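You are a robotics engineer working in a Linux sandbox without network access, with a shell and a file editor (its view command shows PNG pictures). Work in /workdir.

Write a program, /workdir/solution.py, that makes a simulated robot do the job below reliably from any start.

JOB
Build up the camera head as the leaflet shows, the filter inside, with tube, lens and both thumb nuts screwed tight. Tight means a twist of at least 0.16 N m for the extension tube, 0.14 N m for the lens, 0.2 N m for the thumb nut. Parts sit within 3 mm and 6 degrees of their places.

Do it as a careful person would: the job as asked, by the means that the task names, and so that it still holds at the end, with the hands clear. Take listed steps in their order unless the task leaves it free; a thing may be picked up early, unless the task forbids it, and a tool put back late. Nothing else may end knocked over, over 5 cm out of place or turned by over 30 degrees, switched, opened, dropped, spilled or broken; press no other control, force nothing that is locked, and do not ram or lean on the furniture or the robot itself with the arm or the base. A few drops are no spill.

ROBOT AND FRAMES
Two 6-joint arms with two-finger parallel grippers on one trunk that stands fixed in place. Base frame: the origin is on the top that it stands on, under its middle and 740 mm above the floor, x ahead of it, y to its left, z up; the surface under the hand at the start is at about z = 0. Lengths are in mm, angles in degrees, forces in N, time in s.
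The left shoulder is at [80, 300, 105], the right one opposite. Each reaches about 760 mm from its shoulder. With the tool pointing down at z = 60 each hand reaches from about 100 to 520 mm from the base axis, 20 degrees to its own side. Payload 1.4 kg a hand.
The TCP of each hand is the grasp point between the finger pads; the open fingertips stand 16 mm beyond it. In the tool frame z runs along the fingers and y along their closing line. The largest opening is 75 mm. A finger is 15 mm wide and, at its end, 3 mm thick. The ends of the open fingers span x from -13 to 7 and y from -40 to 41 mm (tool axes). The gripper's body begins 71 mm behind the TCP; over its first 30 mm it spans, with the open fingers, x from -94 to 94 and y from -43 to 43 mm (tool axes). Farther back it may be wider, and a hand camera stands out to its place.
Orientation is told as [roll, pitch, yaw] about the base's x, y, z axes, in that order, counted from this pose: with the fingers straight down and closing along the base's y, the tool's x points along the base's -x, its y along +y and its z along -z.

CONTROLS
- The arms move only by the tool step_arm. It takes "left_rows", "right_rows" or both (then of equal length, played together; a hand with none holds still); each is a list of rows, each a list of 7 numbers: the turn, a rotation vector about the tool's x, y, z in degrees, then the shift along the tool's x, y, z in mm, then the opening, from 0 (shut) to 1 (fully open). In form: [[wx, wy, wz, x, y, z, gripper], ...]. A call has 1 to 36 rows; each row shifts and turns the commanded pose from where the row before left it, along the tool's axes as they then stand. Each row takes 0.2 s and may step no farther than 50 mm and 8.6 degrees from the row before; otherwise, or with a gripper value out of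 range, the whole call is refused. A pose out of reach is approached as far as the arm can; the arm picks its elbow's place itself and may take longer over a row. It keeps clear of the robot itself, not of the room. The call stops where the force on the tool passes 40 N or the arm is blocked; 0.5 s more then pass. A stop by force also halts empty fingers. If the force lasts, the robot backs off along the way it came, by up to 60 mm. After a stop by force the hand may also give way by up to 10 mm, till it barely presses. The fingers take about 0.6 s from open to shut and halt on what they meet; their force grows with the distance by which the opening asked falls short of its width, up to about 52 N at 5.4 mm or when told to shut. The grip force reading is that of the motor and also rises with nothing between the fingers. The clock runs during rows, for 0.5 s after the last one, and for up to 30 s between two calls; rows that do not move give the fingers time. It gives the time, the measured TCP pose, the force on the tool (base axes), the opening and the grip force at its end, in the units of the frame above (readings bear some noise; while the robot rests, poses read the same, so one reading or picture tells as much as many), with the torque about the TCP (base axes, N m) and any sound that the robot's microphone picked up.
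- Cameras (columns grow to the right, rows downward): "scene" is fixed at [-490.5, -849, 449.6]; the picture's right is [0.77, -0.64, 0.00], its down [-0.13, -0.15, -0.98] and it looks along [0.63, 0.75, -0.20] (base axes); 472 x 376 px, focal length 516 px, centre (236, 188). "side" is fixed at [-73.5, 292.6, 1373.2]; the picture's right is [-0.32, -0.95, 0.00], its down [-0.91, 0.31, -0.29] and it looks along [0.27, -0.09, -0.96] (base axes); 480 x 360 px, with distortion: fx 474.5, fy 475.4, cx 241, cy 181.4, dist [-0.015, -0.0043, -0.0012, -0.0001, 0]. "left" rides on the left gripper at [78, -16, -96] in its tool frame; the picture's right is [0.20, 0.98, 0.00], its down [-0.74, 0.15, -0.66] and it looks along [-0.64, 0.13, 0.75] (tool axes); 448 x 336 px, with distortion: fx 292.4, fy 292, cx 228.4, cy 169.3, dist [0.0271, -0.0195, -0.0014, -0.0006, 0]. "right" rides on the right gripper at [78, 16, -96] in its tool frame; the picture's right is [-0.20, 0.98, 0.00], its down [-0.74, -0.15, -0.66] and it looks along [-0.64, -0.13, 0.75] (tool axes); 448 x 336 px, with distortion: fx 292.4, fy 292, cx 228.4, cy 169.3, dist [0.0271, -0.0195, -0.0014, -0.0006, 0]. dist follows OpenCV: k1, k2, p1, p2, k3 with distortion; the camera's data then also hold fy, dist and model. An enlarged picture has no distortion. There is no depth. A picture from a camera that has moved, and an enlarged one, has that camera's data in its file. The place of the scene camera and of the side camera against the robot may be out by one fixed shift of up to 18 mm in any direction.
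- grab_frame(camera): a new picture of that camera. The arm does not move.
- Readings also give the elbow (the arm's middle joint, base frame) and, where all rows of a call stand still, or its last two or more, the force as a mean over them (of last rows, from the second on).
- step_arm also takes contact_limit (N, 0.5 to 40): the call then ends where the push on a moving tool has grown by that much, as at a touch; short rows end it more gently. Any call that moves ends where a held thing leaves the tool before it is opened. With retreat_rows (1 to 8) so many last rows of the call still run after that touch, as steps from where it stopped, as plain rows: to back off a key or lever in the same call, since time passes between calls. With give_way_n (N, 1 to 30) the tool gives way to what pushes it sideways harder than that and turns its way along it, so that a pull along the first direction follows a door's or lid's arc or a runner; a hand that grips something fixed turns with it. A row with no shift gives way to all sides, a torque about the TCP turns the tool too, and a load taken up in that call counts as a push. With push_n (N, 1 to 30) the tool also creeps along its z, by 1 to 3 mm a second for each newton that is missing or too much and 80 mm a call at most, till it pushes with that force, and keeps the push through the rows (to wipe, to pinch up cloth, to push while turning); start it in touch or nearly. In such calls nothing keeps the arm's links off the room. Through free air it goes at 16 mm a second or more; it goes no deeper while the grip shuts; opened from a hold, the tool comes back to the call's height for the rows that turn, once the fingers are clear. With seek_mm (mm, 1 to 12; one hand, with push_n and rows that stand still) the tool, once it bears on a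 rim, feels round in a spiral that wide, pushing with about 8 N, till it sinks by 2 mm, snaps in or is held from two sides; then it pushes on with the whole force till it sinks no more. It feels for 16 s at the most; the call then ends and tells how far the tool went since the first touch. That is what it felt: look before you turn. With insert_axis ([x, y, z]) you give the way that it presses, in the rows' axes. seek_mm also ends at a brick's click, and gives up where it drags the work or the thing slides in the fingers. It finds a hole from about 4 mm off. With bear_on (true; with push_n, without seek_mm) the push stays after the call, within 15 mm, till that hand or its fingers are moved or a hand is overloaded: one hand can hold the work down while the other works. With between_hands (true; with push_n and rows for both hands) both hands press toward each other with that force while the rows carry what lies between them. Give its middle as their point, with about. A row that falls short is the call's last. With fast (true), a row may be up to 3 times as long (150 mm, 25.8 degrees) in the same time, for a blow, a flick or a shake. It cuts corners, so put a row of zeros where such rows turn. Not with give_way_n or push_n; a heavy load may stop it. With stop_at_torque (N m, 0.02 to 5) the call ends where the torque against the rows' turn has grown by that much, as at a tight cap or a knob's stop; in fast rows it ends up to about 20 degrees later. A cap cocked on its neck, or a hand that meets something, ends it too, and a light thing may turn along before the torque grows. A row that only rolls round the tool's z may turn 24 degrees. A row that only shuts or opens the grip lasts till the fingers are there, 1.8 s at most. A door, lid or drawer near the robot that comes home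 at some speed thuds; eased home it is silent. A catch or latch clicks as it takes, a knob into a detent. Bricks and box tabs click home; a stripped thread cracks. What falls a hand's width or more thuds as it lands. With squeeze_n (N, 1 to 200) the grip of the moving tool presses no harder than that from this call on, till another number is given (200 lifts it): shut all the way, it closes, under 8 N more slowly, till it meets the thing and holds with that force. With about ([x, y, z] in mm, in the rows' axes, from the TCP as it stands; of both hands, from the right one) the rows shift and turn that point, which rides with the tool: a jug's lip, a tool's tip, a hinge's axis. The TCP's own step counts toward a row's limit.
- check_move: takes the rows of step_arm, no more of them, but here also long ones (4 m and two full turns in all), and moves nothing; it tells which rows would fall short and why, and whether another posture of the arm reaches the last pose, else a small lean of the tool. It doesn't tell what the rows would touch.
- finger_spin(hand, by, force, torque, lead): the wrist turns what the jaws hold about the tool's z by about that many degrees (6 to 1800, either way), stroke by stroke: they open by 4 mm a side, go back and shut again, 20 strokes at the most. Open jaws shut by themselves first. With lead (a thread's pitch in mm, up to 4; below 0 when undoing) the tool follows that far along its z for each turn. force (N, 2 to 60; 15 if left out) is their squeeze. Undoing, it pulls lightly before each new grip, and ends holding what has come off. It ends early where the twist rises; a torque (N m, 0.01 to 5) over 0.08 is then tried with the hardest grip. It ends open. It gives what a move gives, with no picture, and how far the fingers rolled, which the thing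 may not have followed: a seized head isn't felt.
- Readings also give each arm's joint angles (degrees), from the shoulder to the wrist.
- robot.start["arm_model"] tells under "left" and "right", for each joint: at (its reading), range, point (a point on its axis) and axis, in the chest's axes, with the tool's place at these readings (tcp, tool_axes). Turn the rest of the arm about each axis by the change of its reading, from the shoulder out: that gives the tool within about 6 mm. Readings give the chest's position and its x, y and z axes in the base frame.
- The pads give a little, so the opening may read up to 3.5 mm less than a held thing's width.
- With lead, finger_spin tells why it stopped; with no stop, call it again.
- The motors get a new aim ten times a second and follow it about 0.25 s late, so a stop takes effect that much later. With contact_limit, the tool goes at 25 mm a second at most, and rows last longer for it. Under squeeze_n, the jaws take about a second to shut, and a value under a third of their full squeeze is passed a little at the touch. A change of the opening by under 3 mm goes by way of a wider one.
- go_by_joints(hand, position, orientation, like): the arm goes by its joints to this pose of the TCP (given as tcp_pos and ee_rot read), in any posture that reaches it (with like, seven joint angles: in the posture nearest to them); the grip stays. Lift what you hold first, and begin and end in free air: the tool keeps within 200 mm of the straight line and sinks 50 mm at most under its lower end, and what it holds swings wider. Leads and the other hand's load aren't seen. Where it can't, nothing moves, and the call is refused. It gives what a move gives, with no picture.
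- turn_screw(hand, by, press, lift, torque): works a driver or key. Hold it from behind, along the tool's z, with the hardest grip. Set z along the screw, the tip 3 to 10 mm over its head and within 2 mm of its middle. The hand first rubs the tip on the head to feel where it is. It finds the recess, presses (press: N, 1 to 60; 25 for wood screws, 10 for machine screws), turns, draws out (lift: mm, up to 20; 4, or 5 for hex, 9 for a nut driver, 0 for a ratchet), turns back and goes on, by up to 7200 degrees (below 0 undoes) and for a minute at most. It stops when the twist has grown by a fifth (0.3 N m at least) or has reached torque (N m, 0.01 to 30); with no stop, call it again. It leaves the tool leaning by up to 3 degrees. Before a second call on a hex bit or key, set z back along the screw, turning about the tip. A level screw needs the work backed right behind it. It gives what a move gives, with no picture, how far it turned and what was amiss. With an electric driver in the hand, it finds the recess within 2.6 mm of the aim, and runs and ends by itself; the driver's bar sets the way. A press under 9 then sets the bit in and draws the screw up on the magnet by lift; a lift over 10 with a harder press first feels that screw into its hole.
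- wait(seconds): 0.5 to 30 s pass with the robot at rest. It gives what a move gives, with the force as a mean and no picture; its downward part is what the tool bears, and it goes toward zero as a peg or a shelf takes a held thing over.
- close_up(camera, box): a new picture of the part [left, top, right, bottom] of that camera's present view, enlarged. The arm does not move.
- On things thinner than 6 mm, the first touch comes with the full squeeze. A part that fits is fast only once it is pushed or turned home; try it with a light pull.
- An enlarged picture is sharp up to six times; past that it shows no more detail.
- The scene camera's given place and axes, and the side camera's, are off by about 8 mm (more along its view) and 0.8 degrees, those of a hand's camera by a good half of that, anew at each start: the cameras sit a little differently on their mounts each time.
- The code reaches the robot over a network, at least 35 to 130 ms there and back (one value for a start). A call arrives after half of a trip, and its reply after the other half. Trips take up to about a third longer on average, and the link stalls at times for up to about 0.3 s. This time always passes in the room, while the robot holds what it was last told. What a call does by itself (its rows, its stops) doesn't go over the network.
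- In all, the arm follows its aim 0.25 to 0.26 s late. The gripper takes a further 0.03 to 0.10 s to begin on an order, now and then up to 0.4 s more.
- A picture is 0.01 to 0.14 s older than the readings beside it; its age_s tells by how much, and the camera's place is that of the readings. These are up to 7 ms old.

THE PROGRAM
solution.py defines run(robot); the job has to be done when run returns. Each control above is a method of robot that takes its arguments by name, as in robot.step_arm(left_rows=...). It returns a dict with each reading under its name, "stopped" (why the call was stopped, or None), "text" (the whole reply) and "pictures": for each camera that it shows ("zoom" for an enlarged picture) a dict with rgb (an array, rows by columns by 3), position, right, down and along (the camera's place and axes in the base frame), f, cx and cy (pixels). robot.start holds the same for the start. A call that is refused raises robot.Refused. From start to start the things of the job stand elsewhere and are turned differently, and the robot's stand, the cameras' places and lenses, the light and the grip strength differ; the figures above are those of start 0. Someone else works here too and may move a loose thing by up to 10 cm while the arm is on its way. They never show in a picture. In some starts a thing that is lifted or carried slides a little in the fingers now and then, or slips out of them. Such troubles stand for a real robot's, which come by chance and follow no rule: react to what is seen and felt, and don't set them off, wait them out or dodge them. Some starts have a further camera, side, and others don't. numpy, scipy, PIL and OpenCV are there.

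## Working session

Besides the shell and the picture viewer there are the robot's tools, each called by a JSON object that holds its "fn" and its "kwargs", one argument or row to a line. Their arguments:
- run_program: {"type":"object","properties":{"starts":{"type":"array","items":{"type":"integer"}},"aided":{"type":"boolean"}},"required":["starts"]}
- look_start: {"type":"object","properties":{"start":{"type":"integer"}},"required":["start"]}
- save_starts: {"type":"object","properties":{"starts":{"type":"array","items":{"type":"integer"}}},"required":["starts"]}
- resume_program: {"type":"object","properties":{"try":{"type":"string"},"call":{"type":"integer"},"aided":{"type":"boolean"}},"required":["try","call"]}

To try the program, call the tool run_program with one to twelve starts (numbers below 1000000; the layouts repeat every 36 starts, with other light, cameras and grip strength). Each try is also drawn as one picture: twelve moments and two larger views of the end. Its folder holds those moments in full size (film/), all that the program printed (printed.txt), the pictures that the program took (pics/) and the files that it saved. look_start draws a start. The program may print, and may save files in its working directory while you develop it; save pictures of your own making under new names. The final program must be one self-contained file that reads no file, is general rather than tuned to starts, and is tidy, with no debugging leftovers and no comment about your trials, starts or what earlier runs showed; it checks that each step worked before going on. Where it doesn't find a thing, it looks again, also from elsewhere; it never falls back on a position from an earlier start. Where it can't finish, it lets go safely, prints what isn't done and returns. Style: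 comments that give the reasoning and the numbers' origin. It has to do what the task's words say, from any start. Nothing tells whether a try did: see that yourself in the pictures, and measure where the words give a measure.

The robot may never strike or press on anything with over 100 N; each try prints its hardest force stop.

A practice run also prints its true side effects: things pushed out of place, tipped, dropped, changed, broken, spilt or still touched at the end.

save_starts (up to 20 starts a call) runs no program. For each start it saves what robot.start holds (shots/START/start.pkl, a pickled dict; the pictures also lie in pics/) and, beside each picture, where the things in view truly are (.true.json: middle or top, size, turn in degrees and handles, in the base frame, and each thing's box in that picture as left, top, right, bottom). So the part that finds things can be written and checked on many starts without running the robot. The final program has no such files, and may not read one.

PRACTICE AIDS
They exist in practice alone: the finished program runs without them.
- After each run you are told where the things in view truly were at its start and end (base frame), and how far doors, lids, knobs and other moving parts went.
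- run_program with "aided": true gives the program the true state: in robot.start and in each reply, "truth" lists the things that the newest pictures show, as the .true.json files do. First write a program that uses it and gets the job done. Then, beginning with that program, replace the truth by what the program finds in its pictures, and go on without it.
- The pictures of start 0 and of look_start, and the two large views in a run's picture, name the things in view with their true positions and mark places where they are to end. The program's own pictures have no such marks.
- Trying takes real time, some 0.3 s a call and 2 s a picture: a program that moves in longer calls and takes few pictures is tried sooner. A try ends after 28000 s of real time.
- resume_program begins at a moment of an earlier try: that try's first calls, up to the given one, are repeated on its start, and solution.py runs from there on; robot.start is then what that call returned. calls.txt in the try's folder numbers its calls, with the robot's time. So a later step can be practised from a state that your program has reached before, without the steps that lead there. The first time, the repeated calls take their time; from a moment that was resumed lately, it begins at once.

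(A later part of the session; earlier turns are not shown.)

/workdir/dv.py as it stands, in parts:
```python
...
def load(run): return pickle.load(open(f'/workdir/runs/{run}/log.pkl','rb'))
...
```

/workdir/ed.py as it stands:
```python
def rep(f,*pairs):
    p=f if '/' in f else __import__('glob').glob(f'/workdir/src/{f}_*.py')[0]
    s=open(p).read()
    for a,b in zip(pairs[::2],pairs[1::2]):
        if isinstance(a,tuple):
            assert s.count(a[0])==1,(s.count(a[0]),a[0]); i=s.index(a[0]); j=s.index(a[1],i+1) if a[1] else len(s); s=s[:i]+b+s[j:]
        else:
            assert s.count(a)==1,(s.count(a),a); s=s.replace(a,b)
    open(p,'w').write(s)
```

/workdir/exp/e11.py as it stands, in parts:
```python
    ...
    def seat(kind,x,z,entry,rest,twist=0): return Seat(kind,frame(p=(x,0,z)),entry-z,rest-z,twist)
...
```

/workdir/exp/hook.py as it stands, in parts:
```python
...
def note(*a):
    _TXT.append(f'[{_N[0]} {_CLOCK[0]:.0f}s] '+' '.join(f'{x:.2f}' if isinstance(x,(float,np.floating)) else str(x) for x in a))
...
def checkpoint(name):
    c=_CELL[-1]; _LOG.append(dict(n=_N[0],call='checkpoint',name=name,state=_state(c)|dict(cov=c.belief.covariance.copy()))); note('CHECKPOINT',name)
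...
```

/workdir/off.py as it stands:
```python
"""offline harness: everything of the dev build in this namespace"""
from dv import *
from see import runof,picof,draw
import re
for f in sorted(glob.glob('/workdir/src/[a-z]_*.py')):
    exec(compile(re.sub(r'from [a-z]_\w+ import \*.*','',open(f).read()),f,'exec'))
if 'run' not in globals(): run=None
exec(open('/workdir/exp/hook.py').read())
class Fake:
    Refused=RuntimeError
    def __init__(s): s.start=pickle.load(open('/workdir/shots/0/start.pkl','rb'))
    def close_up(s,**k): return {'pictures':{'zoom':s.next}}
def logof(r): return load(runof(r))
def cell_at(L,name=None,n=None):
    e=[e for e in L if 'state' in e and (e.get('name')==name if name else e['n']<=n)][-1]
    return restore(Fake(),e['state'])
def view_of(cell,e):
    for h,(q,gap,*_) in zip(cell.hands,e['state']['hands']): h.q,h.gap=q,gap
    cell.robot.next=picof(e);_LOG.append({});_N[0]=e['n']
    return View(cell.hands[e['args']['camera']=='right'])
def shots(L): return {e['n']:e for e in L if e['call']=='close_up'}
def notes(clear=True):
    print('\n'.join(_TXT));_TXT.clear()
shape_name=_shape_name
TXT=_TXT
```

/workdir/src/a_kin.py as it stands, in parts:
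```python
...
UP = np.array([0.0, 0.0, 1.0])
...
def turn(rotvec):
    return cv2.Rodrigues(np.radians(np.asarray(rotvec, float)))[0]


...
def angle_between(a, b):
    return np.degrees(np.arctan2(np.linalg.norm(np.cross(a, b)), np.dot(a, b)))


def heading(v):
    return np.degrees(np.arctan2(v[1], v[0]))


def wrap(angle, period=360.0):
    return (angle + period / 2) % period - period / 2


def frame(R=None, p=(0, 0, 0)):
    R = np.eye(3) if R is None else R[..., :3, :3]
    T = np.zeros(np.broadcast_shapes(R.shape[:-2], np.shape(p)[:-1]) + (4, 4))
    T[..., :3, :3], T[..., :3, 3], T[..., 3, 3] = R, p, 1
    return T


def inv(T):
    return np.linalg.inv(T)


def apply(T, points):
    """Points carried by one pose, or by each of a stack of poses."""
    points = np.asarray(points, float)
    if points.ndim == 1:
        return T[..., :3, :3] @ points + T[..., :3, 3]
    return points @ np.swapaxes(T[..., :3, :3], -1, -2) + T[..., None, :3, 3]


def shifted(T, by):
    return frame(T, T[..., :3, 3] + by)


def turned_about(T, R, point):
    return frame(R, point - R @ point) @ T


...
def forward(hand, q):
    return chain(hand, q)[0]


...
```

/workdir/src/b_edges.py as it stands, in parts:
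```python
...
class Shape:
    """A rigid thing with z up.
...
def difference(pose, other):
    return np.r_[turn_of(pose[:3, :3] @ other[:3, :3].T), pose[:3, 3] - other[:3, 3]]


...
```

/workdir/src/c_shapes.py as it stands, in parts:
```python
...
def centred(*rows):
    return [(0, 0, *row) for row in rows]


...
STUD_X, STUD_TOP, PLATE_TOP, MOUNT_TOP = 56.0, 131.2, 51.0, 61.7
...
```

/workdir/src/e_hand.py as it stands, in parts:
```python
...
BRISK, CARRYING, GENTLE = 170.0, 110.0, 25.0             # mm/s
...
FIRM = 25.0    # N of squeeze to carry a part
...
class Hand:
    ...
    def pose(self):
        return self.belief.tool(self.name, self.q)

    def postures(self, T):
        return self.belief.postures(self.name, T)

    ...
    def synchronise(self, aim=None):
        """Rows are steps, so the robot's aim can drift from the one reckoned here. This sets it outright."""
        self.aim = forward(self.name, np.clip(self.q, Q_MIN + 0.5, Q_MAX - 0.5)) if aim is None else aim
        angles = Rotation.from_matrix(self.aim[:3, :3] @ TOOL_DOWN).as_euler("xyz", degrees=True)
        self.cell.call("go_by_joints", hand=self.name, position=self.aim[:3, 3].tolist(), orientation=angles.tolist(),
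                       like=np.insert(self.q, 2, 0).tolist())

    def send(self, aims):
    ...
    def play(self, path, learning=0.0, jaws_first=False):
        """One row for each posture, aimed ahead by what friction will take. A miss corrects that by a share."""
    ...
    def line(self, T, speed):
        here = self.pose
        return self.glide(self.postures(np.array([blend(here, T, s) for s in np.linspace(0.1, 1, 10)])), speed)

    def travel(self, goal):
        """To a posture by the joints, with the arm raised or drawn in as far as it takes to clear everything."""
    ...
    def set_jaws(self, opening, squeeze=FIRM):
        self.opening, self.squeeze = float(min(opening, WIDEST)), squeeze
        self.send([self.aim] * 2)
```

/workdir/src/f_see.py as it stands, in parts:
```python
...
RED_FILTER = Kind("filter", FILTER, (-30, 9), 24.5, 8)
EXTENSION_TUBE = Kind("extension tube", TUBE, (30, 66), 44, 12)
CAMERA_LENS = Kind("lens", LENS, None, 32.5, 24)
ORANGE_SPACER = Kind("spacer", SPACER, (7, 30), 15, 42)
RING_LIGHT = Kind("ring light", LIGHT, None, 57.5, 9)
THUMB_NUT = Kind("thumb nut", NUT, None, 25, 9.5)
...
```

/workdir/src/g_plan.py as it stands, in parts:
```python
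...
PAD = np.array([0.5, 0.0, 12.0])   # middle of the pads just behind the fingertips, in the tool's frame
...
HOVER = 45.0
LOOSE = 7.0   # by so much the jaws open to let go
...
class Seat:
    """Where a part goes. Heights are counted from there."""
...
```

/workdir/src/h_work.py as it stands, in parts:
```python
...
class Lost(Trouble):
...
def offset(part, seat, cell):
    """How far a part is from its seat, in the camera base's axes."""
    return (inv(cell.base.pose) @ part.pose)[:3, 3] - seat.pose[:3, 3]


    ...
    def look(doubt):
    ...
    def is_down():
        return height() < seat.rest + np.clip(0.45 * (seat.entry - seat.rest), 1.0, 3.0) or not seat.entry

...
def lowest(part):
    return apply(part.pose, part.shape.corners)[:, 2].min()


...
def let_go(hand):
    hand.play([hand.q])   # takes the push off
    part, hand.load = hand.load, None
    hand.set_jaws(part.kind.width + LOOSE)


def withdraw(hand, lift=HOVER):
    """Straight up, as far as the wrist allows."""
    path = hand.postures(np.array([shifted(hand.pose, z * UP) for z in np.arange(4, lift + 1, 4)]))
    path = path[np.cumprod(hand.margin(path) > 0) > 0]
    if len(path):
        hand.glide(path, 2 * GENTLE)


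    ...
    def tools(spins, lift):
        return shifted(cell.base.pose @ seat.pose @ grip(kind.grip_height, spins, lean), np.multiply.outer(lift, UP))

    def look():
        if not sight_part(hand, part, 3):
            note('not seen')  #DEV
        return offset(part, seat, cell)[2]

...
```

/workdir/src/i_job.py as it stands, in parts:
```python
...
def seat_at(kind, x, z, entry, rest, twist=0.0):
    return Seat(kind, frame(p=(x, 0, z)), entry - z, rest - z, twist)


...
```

```bash
cd /workdir && ./nt 018_start9 "PLAN ring" 2000 135 | grep -v settle | grep -v "held moved" | head -95
```

```text
368 PLAN ring light right True lean 35.00 [35. -28. 153. 38. 117. 46.] [29. 18. 86. 62. 58. -59.]
370 r LIGHT 0.90 298 at [247.4 -223. 0.9] tilt 0.24 moved [-0.9 0.3 1.1]
372 r LIGHT 0.87 381 at [247.5 -223. 1.1] tilt 0.23 moved [0.1 -0. 0.2]
374 r LIGHT 0.78 432 at [247.5 -223. 1.] tilt 0.10 moved [0.1 -0. -0.1]
380 r BASE 0.82 36 at [378.7 -42. 1.7] tilt 1.26 moved [-1.8 -3.3 1.7]
381 r LIGHT 0.82 429 at [378.1 -38.6 147.2] tilt 1.57 moved [0.2 1.4 -3.7]
391 r BASE 0.79 30 at [381.5 -38.2 -0.1] tilt 0.98 moved [1. 0.5 -0.1]
392 r LIGHT 0.84 406 at [379.2 -39.9 133.5] tilt 0.24 moved [-0. 0. -0.]
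392 OFFER [-1.17 1.32 2.31] askew [0.13 -0.2 -0.19]
396 r BASE 0.80 29 at [381.9 -34.7 -2.1] tilt 0.97 moved [1.4 4. -2.1]
397 r LIGHT 0.83 406 at [380.6 -38.5 133.4] tilt 0.21 moved [0. 0. -0.]
397 OFFER [0.19 -0.13 2.23] askew [-0.2 0.05 -0.24]
397 CHECKPOINT offered ring light
398 LOWER [-0.72 0.56 23.41] [-3.7, -1.1, -0.9]
399 LOWER [-0.39 0.44 22.36] [-3.0, -0.8, -0.7]
400 LOWER [0.12 0.47 21.84] [-2.0, -0.7, -0.3]
401 LOWER [0.19 0.38 17.7] [-0.5, -1.3, -0.2]
402 LOWER [0.6 0.08 6.82] [4.3, 1.6, 0.7]
403 LOWER [0.22 -0.19 1.09] [-2.0, -1.0, -1.0]
404 LOWER [0.25 0.19 0.75] [-1.0, -1.1, 1.4]
405 r LIGHT 0.83 365 at [380.3 -38.4 107.8] tilt 0.86 moved [-0. 0.1 0.1]
405 DOWN [0.34 0.2 0.82] toward camera -0.34
408 r LIGHT 0.85 333 at [380.2 -38.6 108.] tilt 0.30 moved [-0.3 -0.2 -0.1]
408 PUT [0.09 0.3 0.96] 0.30
409 CHECKPOINT set 5
409 CHECKPOINT done 5
411 plans [('left', (2.7)), ('right', (2.81))]
411 PLAN thumb nut right True lean 20.00 [22. 40. 76. 50. 83. -17.] [29. 15. 85. 65. 85. -13.]
413 r NUT 0.79 154 at [491.8 -96.7 -1.2] tilt 0.12 moved [-1.3 0.2 0.7]
415 r NUT 0.71 282 at [492.2 -97.1 -0.9] tilt 0.18 moved [0.3 -0.4 0.3]
417 r NUT 0.72 334 at [492.1 -96.8 -0.8] tilt 0.18 moved [-0.1 0.3 0.2]
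423 r BASE 0.84 134 at [380.3 -39.3 -0.4] tilt 0.05 moved [-0.2 -0.6 -0.4] c 1
424 r NUT 0.76 248 at [383.5 -93.8 154.2] tilt 0.68 moved [-0. -0.2 0.8]
429 r BASE 0.83 144 at [380.4 -38.9 -0.3] tilt 0.09 moved [0. -0.2 -0.3] c 1
430 r NUT 0.76 248 at [382.3 -94.4 134.6] tilt 0.17 moved [-0.1 -0. 0.]
430 OFFER [0.37 -0.2 3.41] askew [0.17 -0.01 -0.]
430 CHECKPOINT offered thumb nut
431 LOWER [0.11 0.26 14.29] [-0.3, -1.4, 0.1]
432 LOWER [0.12 0.13 10.67] [-0.3, -0.5, 1.5]
433 LOWER [0.73 -0.26 7.27] [4.1, 2.6, 2.4]
434 LOWER [0.68 -0.38 7.13] [-2.0, -1.3, 3.8]
435 LOWER [0.37 -0.31 7.22] [0.7, 0.4, 5.2]
436 FELT [0.45 -0.18 7.1]
437 LOWER [0.48 -0.22 7.09] [-1.6, -1.3, 3.5]
438 LOWER [0.21 -0.21 7.08] [-3.8, -1.7, 0.7]
439 r NUT 0.77 242 at [382.4 -94.5 123.7] tilt 0.33 moved [0.1 0. -0.2]
439 DOWN [0.25 -0.32 6.88] toward camera -0.41
442 r BASE 0.84 148 at [380.2 -38.7 -0.] tilt 0.05 moved [-0.2 0.1 -0.] c 0
443 r NUT 0.75 247 at [382.2 -94.8 133.5] tilt 0.50 moved [-0.1 -0.1 0.1]
443 OFFER [-0.05 -0.1 2.31] askew [0.28 -0.42 -0.03]
443 CHECKPOINT offered thumb nut
444 LOWER [-0.01 -0.04 12.96] [-0.5, -0.1, 0.5]
445 LOWER [-0.14 -0.18 7.36] [-2.8, -0.8, -1.0]
446 LOWER [-0.17 -0.21 7.26] [-2.7, -1.1, 1.5]
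447 LOWER [-0.24 -0.18 7.22] [-2.6, -0.5, 1.5]
448 FELT [-0.1 -0.07 7.19]
449 LOWER [0. -0.11 7.23] [-2.0, -1.8, 2.1]
450 LOWER [-0.11 -0.11 7.09] [-1.6, -0.9, 2.0]
451 r NUT 0.76 236 at [382.7 -94.5 123.7] tilt 0.22 moved [0.5 0.3 -0.2]
451 DOWN [0.2 -0.6 6.91] toward camera -0.59
461 r BASE 0.80 157 at [380.2 -38. 0.6] tilt 0.26 moved [-0.2 0.8 0.6] c 3
462 r NUT 0.76 230 at [382.7 -94.7 124.] tilt 0.09 moved [0.2 0.1 -0.1]
462 OFFER [0.04 -0.58 -7.19] askew [-0.06 -0.06 -0.1]
462 CHECKPOINT offered thumb nut
463 LOWER [-0.52 -1.14 6.7] [-1.9, -0.6, 2.1]
464 LOWER [-0.16 -0.98 6.48] [-1.5, -1.3, 1.9]
465 LOWER [-0.3 -0.89 6.46] [-2.1, -1.7, 1.6]
466 FELT [-0.3 -0.83 6.38]
467 LOWER [-0.16 -1.07 6.48] [-3.6, -0.8, 2.4]
468 LOWER [-0.51 -1.08 6.49] [-1.0, -1.4, 2.2]
469 r NUT 0.76 225 at [383.3 -95.2 123.4] tilt 0.16 moved [0. 0. 0.1]
469 DOWN [-0.5 -1.12 6.55] toward camera -0.53
469 TROUBLE the thumb nut does not go in
472 STOPPED stopped in row 27 (right hand): the force on the tool passed its limit at 40 N (the readings are from after the stop); the 
476 STOPPED stopped in row 27 (right hand): the force on the tool passed its limit at 41 N (the readings are from after the stop); the 
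477 Traceback (most recent call last):
 File "solution.py", line 1638, in build_in
 self.bring(part, seat)
 ~~~~~~~~~~^^^^^^^^^^^^
 File "solution.py", line 1615, in bring
 put(part, plan)
 ~~~^^^^^^^^^^^^
 File "solution.py", line 1461, in put
 raise Trouble(f"the {part.kind.name} does not go in")
<run_path>.Trouble: the thumb nut does not go in

During handling of the above exception, another exception occurred:

Traceback (most recent call last):
 File "solution.py", line 1662, in run
 job.build_in(left[0])
 ~~~~~~~~~~~~^^^^^^^^^
 File "solution.py", line 1651, in build_in
 self.recover()
 ~~~~~~~~~~~~^^
```

```bash
cd /workdir && ./nt 018_start0 "PLAN" 2000 125 | grep -E "PLAN|FELT|DOWN|PUT|STROKES|TROUBLE|SOUND|twist 0\.[2-9]" | head -36;  ./nt 018_start9 "PLAN" 2000 125 | grep -E "FELT|DOWN|STROKES|TROUBLE|SOUND|twist 0\.[2-9]" | head -12; ./nt 018_start2 "STROKES left" 24 | grep STROKE; python3 see.py 018_start2 273 436 477 505 512 544 -s1
```

```text
91 PLAN filter left True lean 0.00 [-16. 27. 95. 57. 92. -100.] [28. 27. 83. 70. 91. 60.]
118 DOWN [-0.77 -0.57 4.35] toward camera -0.11
121 PUT [-0.73 0.64 0.41] 0.70
124 PLAN extension tube left True lean 5.00 [42. -13. 139. 49. 94. 43.] [37. 25. 84. 67. 88. -41.]
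126 TROUBLE the extension tube is not where it was
159 PLAN extension tube left True lean 5.00 [40. -18. 142. 56. 86. -94.] [37. 25. 84. 67. 88. -41.]
183 DOWN [-0.77 -0.8 1.26] toward camera -0.89
186 PUT [-0.48 -0.44 1.64] 0.19
187 STROKES left 25 216.00 144.00
237 STROKE 14 twist 0.28 gap 44.00 13.00 miss [1.01 -0.98 -0.26 -1.52]
243 PLAN lens left True lean 10.00 [18. 43. 65. 62. 89. -12.] [35. 21. 83. 67. 85. -33.]
262 DOWN [-0.07 0.2 2.53] toward camera 0.00
265 PUT [0.38 -0.21 2.75] 0.53
266 STROKES left 5 314.00 154.00
291 STROKE 6 twist 0.25 gap 32.25 14.20 miss [1.41 0.14 0.94 -0.27]
297 PLAN spacer left True lean 30.00 [12. 19. 99. 64. 59. -95.] [36. 12. 98. 44. 75. -28.]
331 DOWN [-0.73 -0.8 -0.44] toward camera -0.96
334 PUT [-0.47 -0.45 0.1] 2.09
337 PLAN spacer left True lean 20.00 [33. -8. 129. 41. 101. 32.] [26. 5. 103. 50. 93. 8.]
378 DOWN [0.21 -1.09 -0.41] toward camera -0.95
381 PUT [0.05 -0.41 0.01] 2.10
384 PLAN ring light left True lean 20.00 [48. 40. 73. 56. 109. 63.] [31. 14. 87. 64. 76. -45.]
394 TROUBLE the left arm stopped: stopped in row 8 (left hand): the held thing left the tool; the commanded pose is now the m
402 PLAN ring light left True lean 10.00 [48. 45. 64. 70. 81. -87.] [34. 21. 78. 71. 88. -14.]
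414 TROUBLE the left arm stopped: stopped in row 8 (left hand): the held thing left the tool; the commanded pose is now the m
423 PLAN ring light left True lean 10.00 [48. 45. 63. 71. 81. -86.] [34. 21. 78. 71. 88. -14.]
451 DOWN [-0.09 0.19 0.06] toward camera 0.05
454 PUT [0.03 0.21 0.52] 0.39
457 PLAN thumb nut left True lean 35.00 [57. 12. 117. 39. 125. 74.] [32. 14. 88. 57. 62. -50.]
486 FELT [-0.27 0.52 7.03]
489 DOWN [-0.42 0.26 6.78] toward camera -0.41
500 FELT [-0.07 0.2 6.8]
503 DOWN [-0.3 0.06 6.99] toward camera -0.30
514 FELT [-0.31 0.12 6.66]
517 DOWN [-0.52 0.3 6.78] toward camera -0.51
517 TROUBLE the thumb nut does not go in
117 DOWN [-0.06 0.59 4.97] toward camera 0.41
148 DOWN [0.54 -0.34 1.76] toward camera -0.59
152 STROKES right 25 392.00 324.00
204 STROKE 15 twist 0.30 gap 43.25 14.40 miss [1.46 0.12 0.47 1.21]
236 DOWN [0.38 0.55 2.42] toward camera 0.65
240 STROKES left 20 292.00 152.00
267 STROKE 7 twist 0.31 gap 32.00 18.20 miss [1.37 -1.06 -1.9 -1.12]
322 DOWN [-0.8 -0.74 0.57] toward camera -1.09
362 DOWN [-0.35 -0.68 0.37] toward camera -0.74
405 DOWN [0.34 0.2 0.82] toward camera -0.34
436 FELT [0.45 -0.18 7.1]
439 DOWN [0.25 -0.32 6.88] toward camera -0.41
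277 STROKES left 20 296.00 148.00
284 STROKE 0 twist 0.17 gap 32.50 13.40 miss [-0. -0.39 -0.67 -1.64]
286 STROKE 1 twist 0.07 gap 32.00 9.30 miss [0.23 -0.48 -0.86 -1.45]
290 STROKE 2 twist 0.01 gap 31.50 16.40 miss [-0.08 -0.09 -0.46 -0.81]
292 STROKE 3 twist 0.09 gap 31.25 16.10 miss [0.02 -0.18 -0.47 -0.99]
296 STROKE 4 twist 0.10 gap 31.50 15.60 miss [0.12 -0. -0.19 -2.22]
298 STROKE 5 twist 0.07 gap 31.50 14.10 miss [-0.11 -0.46 -0.7 -3.49]
302 STROKE 6 twist 0.08 gap 32.00 15.20 miss [0.29 -0.18 -0.59 -1.76]
304 STROKE 7 twist 0.16 gap 31.50 11.00 miss [0.81 -0.31 -0.48 -1.11]
316 STROKES right 10 388.00 228.00
```

View /workdir/v/a.png

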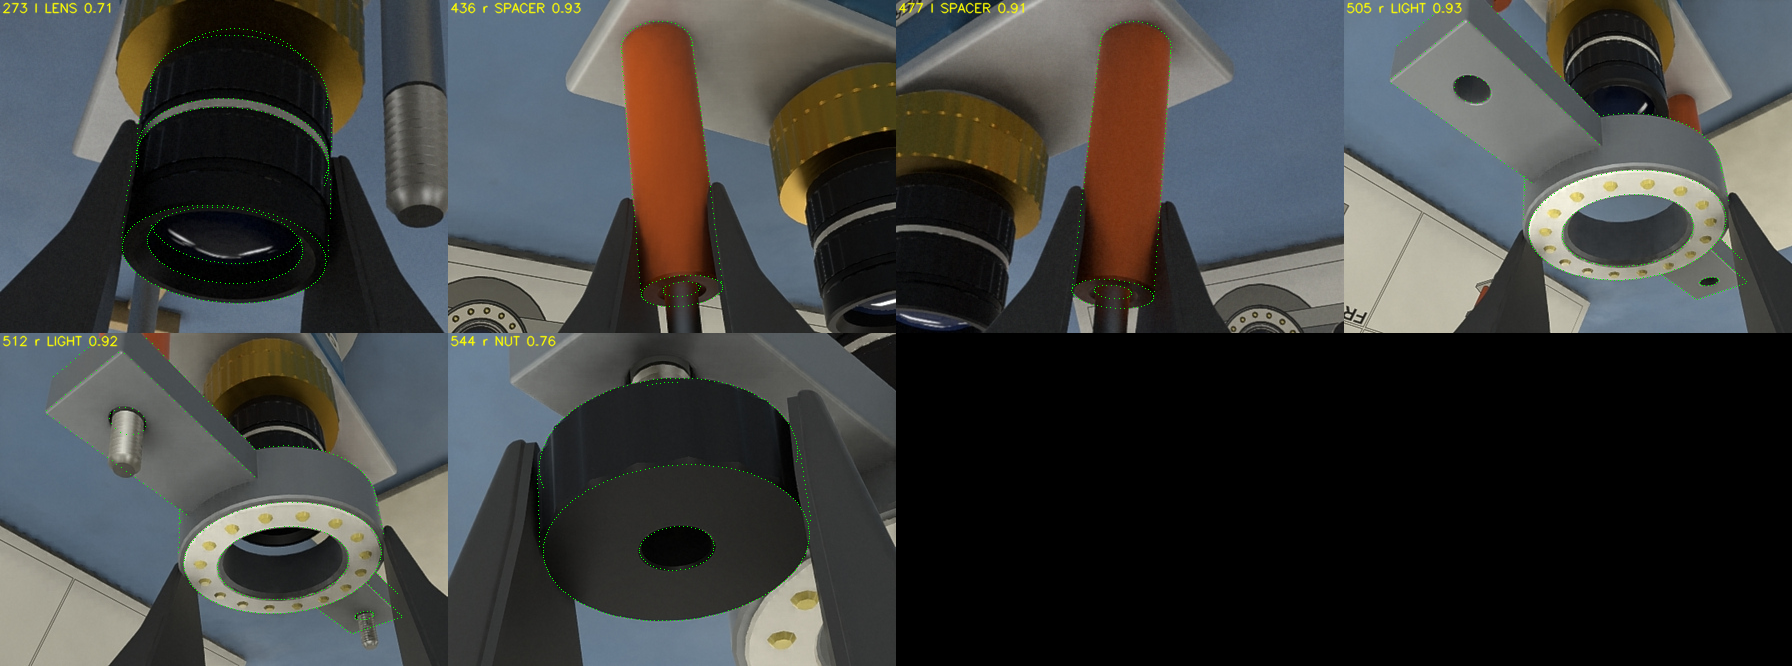

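```bash
cd /workdir; ./nt 018_start0 "PLAN ring" 62 135 | grep -v settle; cat > calls.py <<'E'
from off import *
L=logof(sys.argv[1]);lo,hi=map(int,sys.argv[2].split(':'))
for e in L:
    if lo<=e['n']<=hi and e['call'] in('step_arm','go_by_joints','wait'):
        h=e['args'].get('hand') or ('left' if 'left_rows' in e['args'] else 'right');r=e['reply']
        print(e['n'],e['call'][:4],h[0],len(e['args'].get(h+'_rows',[])),r['clock'],r[h+'_tcp_pos'],'F',r.get(h+'_mean force',r[h+'_force']),'T',r[h+'_torque'],'gap',r[h+'_finger_gap'],r[h+'_grip_force'],(r['stopped'] or '')[:110])
E
python3 calls.py 018_start0 391:396;python3 calls.py 018_start0 412:414;python3 calls.py 018_start0 433:438
```

```text
384 PLAN ring light left True lean 20.00 [48. 40. 73. 56. 109. 63.] [31. 14. 87. 64. 76. -45.]
386 l LIGHT 0.91 262 at [391.7 -16.4 -0.4] tilt 0.20 moved [-0.3 -0.8 -1.1]
388 l LIGHT 0.87 346 at [391.3 -16.7 -0.6] tilt 0.15 moved [-0.4 -0.2 -0.2]
390 l LIGHT 0.84 356 at [392.1 -16.2 -0.7] tilt 0.29 moved [0.8 0.5 -0.1]
393 STOPPED stopped in row 8 (left hand): the held thing left the tool; the commanded pose is now the measured one
394 TROUBLE the left arm stopped: stopped in row 8 (left hand): the held thing left the tool; the commanded pose is now the measured on
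400 r LIGHT 0.87 319 at [389.9 -14.7 0.8] tilt 0.12 moved [-2.3 1.6 -42.2]
402 plans [('left', (2.37)), ('right', (1.97))]
402 PLAN ring light left True lean 10.00 [48. 45. 64. 70. 81. -87.] [34. 21. 78. 71. 88. -14.]
405 l LIGHT 0.87 280 at [388.9 -15.7 -0.9] tilt 0.22 moved [-1. -1. -1.7]
407 l LIGHT 0.85 371 at [389.6 -16. -0.5] tilt 0.46 moved [0.7 -0.3 0.4]
410 l LIGHT 0.86 367 at [388.8 -16.2 -0.9] tilt 0.44 moved [-0.8 -0.3 -0.3]
413 STOPPED stopped in row 8 (left hand): the held thing left the tool; the commanded pose is now the measured one
414 TROUBLE the left arm stopped: stopped in row 8 (left hand): the held thing left the tool; the commanded pose is now the measured on
421 r LIGHT 0.87 318 at [390.3 -17.6 0.6] tilt 0.20 moved [2.3 -2.1 -41.7]
423 plans [('left', (2.4)), ('right', (1.78))]
423 PLAN ring light left True lean 10.00 [48. 45. 63. 71. 81. -86.] [34. 21. 78. 71. 88. -14.]
426 l LIGHT 0.89 278 at [389.9 -18.3 -0.8] tilt 0.14 moved [-0.4 -0.7 -1.5]
428 l LIGHT 0.83 367 at [390.6 -18.3 -1.3] tilt 0.39 moved [0.6 -0. -0.5]
431 l LIGHT 0.86 371 at [390. -18.4 -1.] tilt 0.45 moved [-0.6 -0.2 0.3]
437 l BASE 0.74 91 at [374.4 112.7 -1.1] tilt 0.15 moved [1.1 0.6 -1.1] c 7
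438 l LIGHT 0.91 333 at [370.3 112.4 152.8] tilt 0.08 moved [-0. -0.2 0.6]
438 held moved [-0.29 -0.16 0.23 -0.22 -0.14 -0.55]
444 l BASE 0.73 88 at [373. 111.8 -0.5] tilt 0.23 moved [-0.2 -0.3 -0.5] c 4
445 l LIGHT 0.92 333 at [373.4 112.2 133.9] tilt 0.16 moved [-0. 0. 0.]
445 held moved [0.04 -0.05 0.02 0.04 -0.02 -0.01]
445 OFFER [0.07 -0.17 2.73] askew [-0.15 -0.06 0.04]
445 CHECKPOINT offered ring light
446 LOWER [0.73 0.36 21.33] [-1.4, 0.0, -0.1]
447 LOWER [0.44 0.17 16.09] [-1.8, 0.9, -0.4]
448 LOWER [-0.16 0.37 1.74] [5.1, -3.5, 1.1]
449 LOWER [-0.08 0.29 0.14] [-4.1, 3.0, 0.0]
450 LOWER [-0.03 0.22 0.03] [-4.1, 2.3, 0.3]
451 l LIGHT 0.91 316 at [373. 112. 107.1] tilt 0.36 moved [0. -0.1 0.]
451 held moved [0.07 -0.56 0.22 -0.07 -0.02 -0.02]
451 DOWN [-0.09 0.19 0.06] toward camera 0.05
454 l LIGHT 0.92 302 at [373. 112.1 107.5] tilt 0.39 moved [-0.2 -0.1 -0.1]
454 PUT [0.03 0.21 0.52] 0.39
455 CHECKPOINT set 5
455 CHECKPOINT done 5
457 plans [('left', (2.74)), ('right', (2.74))]
457 PLAN thumb nut left True lean 35.00 [57. 12. 117. 39. 125. 74.] [32. 14. 88. 57. 62. -50.]
459 l NUT 0.77 163 at [305.9 68.6 -0.5] tilt 0.04 moved [1.1 1.7 -0.1]
461 l NUT 0.79 334 at [305.8 68.5 -0.] tilt 0.14 moved [-0.1 -0.1 0.5]
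391 step l 3 763.1 [382.1, -35.2, 23.0] F [0.3, 0.8, -1.3] T [-0.05, 0.06, -0.03] gap 64.8 0.0 
392 step l 2 764.7 [382.9, -35.0, 23.2] F [2.58, -2.91, -0.44] T [0.0, 0.09, 0.02] gap 57.2 25.7 
393 step l 8 767.1 [382.6, -33.8, 66.2] F [-2.2, 2.4, -1.4] T [-0.03, -0.02, 0.07] gap 28.4 0.2 stopped in row 8 (left hand): the held thing left the tool; the commanded pose is now the measured one
394 go_b l 0 767.9 [381.7, -34.7, 66.6] F [-0.2, -0.8, 0.3] T [-0.01, 0.01, 0.0] gap 8.6 0.1 
395 step l 2 769.1 [381.9, -34.4, 66.4] F [-0.61, 0.73, -0.4] T [-0.01, -0.01, 0.02] gap 15.2 0.0 
396 step l 8 771.3 [383.4, -32.9, 109.6] F [-3.5, 4.8, -2.9] T [-0.06, -0.03, 0.0] gap 15.2 0.0 
412 step l 2 803.5 [381.3, -29.7, 22.2] F [-1.13, 1.46, 0.27] T [-0.02, 0.01, -0.02] gap 57.0 25.5 
413 step l 8 805.9 [381.9, -29.1, 68.3] F [4.2, -3.4, 3.0] T [0.04, 0.07, 0.02] gap 27.8 0.1 stopped in row 8 (left hand): the held thing left the tool; the commanded pose is now the measured one
414 go_b l 0 806.7 [380.3, -27.7, 66.2] F [-0.3, 0.6, -0.7] T [-0.03, 0.0, 0.03] gap 7.6 0.1 
433 step l 2 844.9 [382.3, -31.8, 23.2] F [2.1, -2.7, -0.4] T [0.03, -0.02, 0.02] gap 75.0 0.0 
434 step l 2 846.9 [382.5, -31.5, 23.3] F [1.27, -1.24, -0.83] T [-0.01, -0.04, 0.01] gap 57.2 25.5 
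435 step l 8 849.1 [380.8, -31.8, 65.1] F [-5.3, 6.5, -3.2] T [-0.09, -0.02, 0.03] gap 57.2 25.9 
436 step l 31 856.0 [366.8, 101.4, 173.7] F [1.8, -1.8, 0.8] T [-0.04, 0.02, -0.04] gap 57.2 26.2 
```

```bash
cd /workdir && python3 - <<'E'
from ed import rep
rep('c',('''SPACER = Shape(''','''LIGHT = Shape'''),'''SPACER = Shape(rounds=centred((3.4, 7.45, 0.5, 55.3), (4.4, 7.45, 0, 55.8)),
               circles=centred((7.46, 55.8), (7.46, 0), (3.4, 55.3), (3.4, 0.5)), sides=centred((7.46, 0.5, 55.3)))
NUT = Shape(rounds=centred((3.55, 12.55, 4.7, 14.65), (3.55, 6.9, 0, 4.7)),
            circles=centred((12.55, 14.65), (3.55, 14.65), (12.65, 4.7), (6.9, 0), (3.55, 0)),
            sides=centred((12.85, 5.2, 14.2), (6.9, 0.5, 4.7)))
''')
rep('f','''(-30, 9), 24.5, 8)''','''(-30, 9), 24.5, 8.7)''','''None, 25, 9.5)''','''None, 25, 11)''')
rep('g','''    rest: float = 0.0 ''','''    inside: float = 9.0  # below this it has surely gone in
    rest: float = 0.0 ''')
rep('i',('''def seat_at''','''# Changes to the perch'''),'''def seat_at(kind, x, entry, inside, rest, z, twist=0.0):
    return Seat(kind, frame(p=(x, 0, z)), entry - z, inside - z, rest - z, twist)


# The leaflet's steps in their order. The heights are those of a part's underside over the bench,
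# as Seat explains them; the twists are the ones that the job asks for.
STEPS = [seat_at(RED_FILTER, 0, MOUNT_TOP, 60.4, 58.3, 54.6),
         seat_at(EXTENSION_TUBE, 0, MOUNT_TOP, 59.8, 58.0, 56.3, 0.16),
         seat_at(CAMERA_LENS, 0, 73.3, 71.8, 70.8, 68.8, 0.14),
         *(seat_at(ORANGE_SPACER, x, STUD_TOP, 55.0, 51.5, 51.5) for x in (-STUD_X, STUD_X)),
         seat_at(RING_LIGHT, 0, STUD_TOP, 110.0, 107.6, 107.6),
         *(seat_at(THUMB_NUT, x, STUD_TOP, 126.5, 123.8, 117.6, 0.2) for x in (-STUD_X, STUD_X))]
''')
rep('e',('''    def send(self''','''        steps = []'''),'''    def send(self, aims, **stop):
        """Plays these poses. Any stop but one that is asked for is trouble."""
''','''squeeze_n=self.squeeze)
''','''squeeze_n=self.squeeze, **stop)
            if stop and "torque" in (reply["stopped"] or ""):
                self.aim = forward(self.name, self.q)
                break
''','''jaws_first=False):''','''jaws_first=False, **stop):''','''self.send(aims + aims[-1:])''','''self.send(aims + aims[-1:], **stop)''')
rep('h',('''    x, y, z = offset(part''','''def take'''),'''    x, y, z = offset(part, seat, cell)
    return np.hypot(x, y) < 3 and z < seat.inside + 0.5 and angle_between(part.pose[:3, 2], UP) < 5


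''',('''    def is_down():''','''    hand.travel(hand.postures(tool_at'''),'',
'''        if not is_down():
''','''        if height() > seat.inside:
''','''        if is_down():''','''        if height() < seat.inside:''',
('''    withdraw(hand, 90)''','''def let_go'''),'''    height = hand.pose[2, 3]
    withdraw(hand, 10)
    if hand.pose[2, 3] > height + 3:   # else it has caught on its thread, and stays there
        withdraw(hand, STUD_TOP + 15 - lowest(hand.load))
        hand.travel(hand.postures(shifted(tool, HOVER * UP)))
        hand.line(shifted(tool, max(HOVER + floor - lowest(hand.load), 0) * UP), GENTLE)
    let_go(hand)


''',('''    back, squeeze = spins''','''    checkpoint('tight'''),'''    def stroke(spins, squeeze, twist):
        """Goes back with open jaws, grips and turns through these spins. True if a twist of that much stopped it."""
        now = spins[0] + wrap(heading((inv(cell.base.pose) @ hand.pose)[:3, 1]) - 90 - spins[0] + 60) - 60
        hand.play(hand.postures(tools(np.linspace(now, spins[0], int(abs(spins[0] - now) / 7.5) + 2)[1:], height)), jaws_first=True)
        hand.opening, hand.squeeze = 0, squeeze
        reply = hand.play(hand.postures(tools(spins[1:], height - 0.5)), jaws_first=True, stop_at_torque=twist)
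        note('STROKE', squeeze, twist, 'turned', wrap(spins[0] - heading((inv(cell.base.pose) @ hand.pose)[:3, 1]) + 90), 'tz', reply[hand.name + "_torque"][2], 'gap', hand.gap, reply[hand.name + '_grip_force'], 'pad', apply(inv(cell.base.pose @ seat.pose) @ hand.pose, PAD) - (height + kind.grip_height) * UP)  #DEV
        hand.opening, hand.squeeze = kind.width + LOOSE, FIRM
        return bool(reply["stopped"])

    for count in range(40):
        stopped = stroke(spins, 4e3 * seat.twist / kind.width, 0.08)
        if stopped or count % 2:
            hand.set_jaws(hand.opening)
            height = look()
            note('HEIGHT', offset(part, seat, cell))  #DEV
        if stopped:
            hand.synchronise()
            if height < 1.2:
                checkpoint('snug ' + kind.name)  #DEV
                good = 0
                for _ in range(2):
                    good += stroke(spins[half] + np.linspace(10, -10, 34), 50, 1.5 * seat.twist)
                    hand.set_jaws(hand.opening)
                    hand.synchronise()
                if good == 2:
                    break
    strip_test(hand, part, lambda s: tools(spins[half] + s, height))  #DEV
''','''    hand.play(hand.postures(tools(spins[:half - 1:-1], height)))
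''','')
E
cat > exp/e12.py <<'E'
def strip_test(hand,part,tools):
    cell=hand.cell;k=int(abs(cell.robot.start['left_tcp_pos'][0]*10+cell.robot.start['right_tcp_pos'][1]*10))%3
    note('STRIP choice',k)
    if part.kind is not (EXTENSION_TUBE,CAMERA_LENS,THUMB_NUT)[k]: return
    n=hand.name
    hand.play(hand.postures(tools(np.linspace(4,8,3))));hand.set_jaws(0,200);q0=hand.pose
    base=hand.aim;P=apply(forward(n,hand.q),PAD);axis=forward(n,hand.q)[:3,:3]@hand.pose[2,:3]
    for a in (0,0.5,1,1.5,2,2.5,3,3.5,4,5,6,7,8,9,10,12,14,16,18,21,24):
        r=hand.send([turned_about(base,turn(-a*axis),P)]*3)
        note('STRIP',a,'turned',-difference(hand.pose,q0)[2],'T',r[n+'_torque'],'gap',hand.gap,r[n+'_grip_force'])
    hand.set_jaws(part.kind.width+7);hand.synchronise();withdraw(hand)
    raise SystemError('test over')
E
python3 build.py exp/e12.py; python3 - <<'E'
import pickle,glob
for s in range(0,20):
    try: d=pickle.load(open(f'shots/{s}/start.pkl','rb'))
    except Exception: continue
    print(s,int(abs(d['left_tcp_pos'][0]*10+d['right_tcp_pos'][1]*10))%3,end='; ')
E
(for i in 1 2 3; do sleep 120; top -bn1 | head -16; done > top.txt 2>&1 &)
```

```text
1761 lines
0 1; 1 0; 2 1; 3 2; 4 0; 5 1; 6 0; 7 1; 8 2; 9 1; 10 0; 11 1; 12 1; 13 1; 14 2; 15 0; 16 1; 17 2; 18 0; 19 2; 
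```

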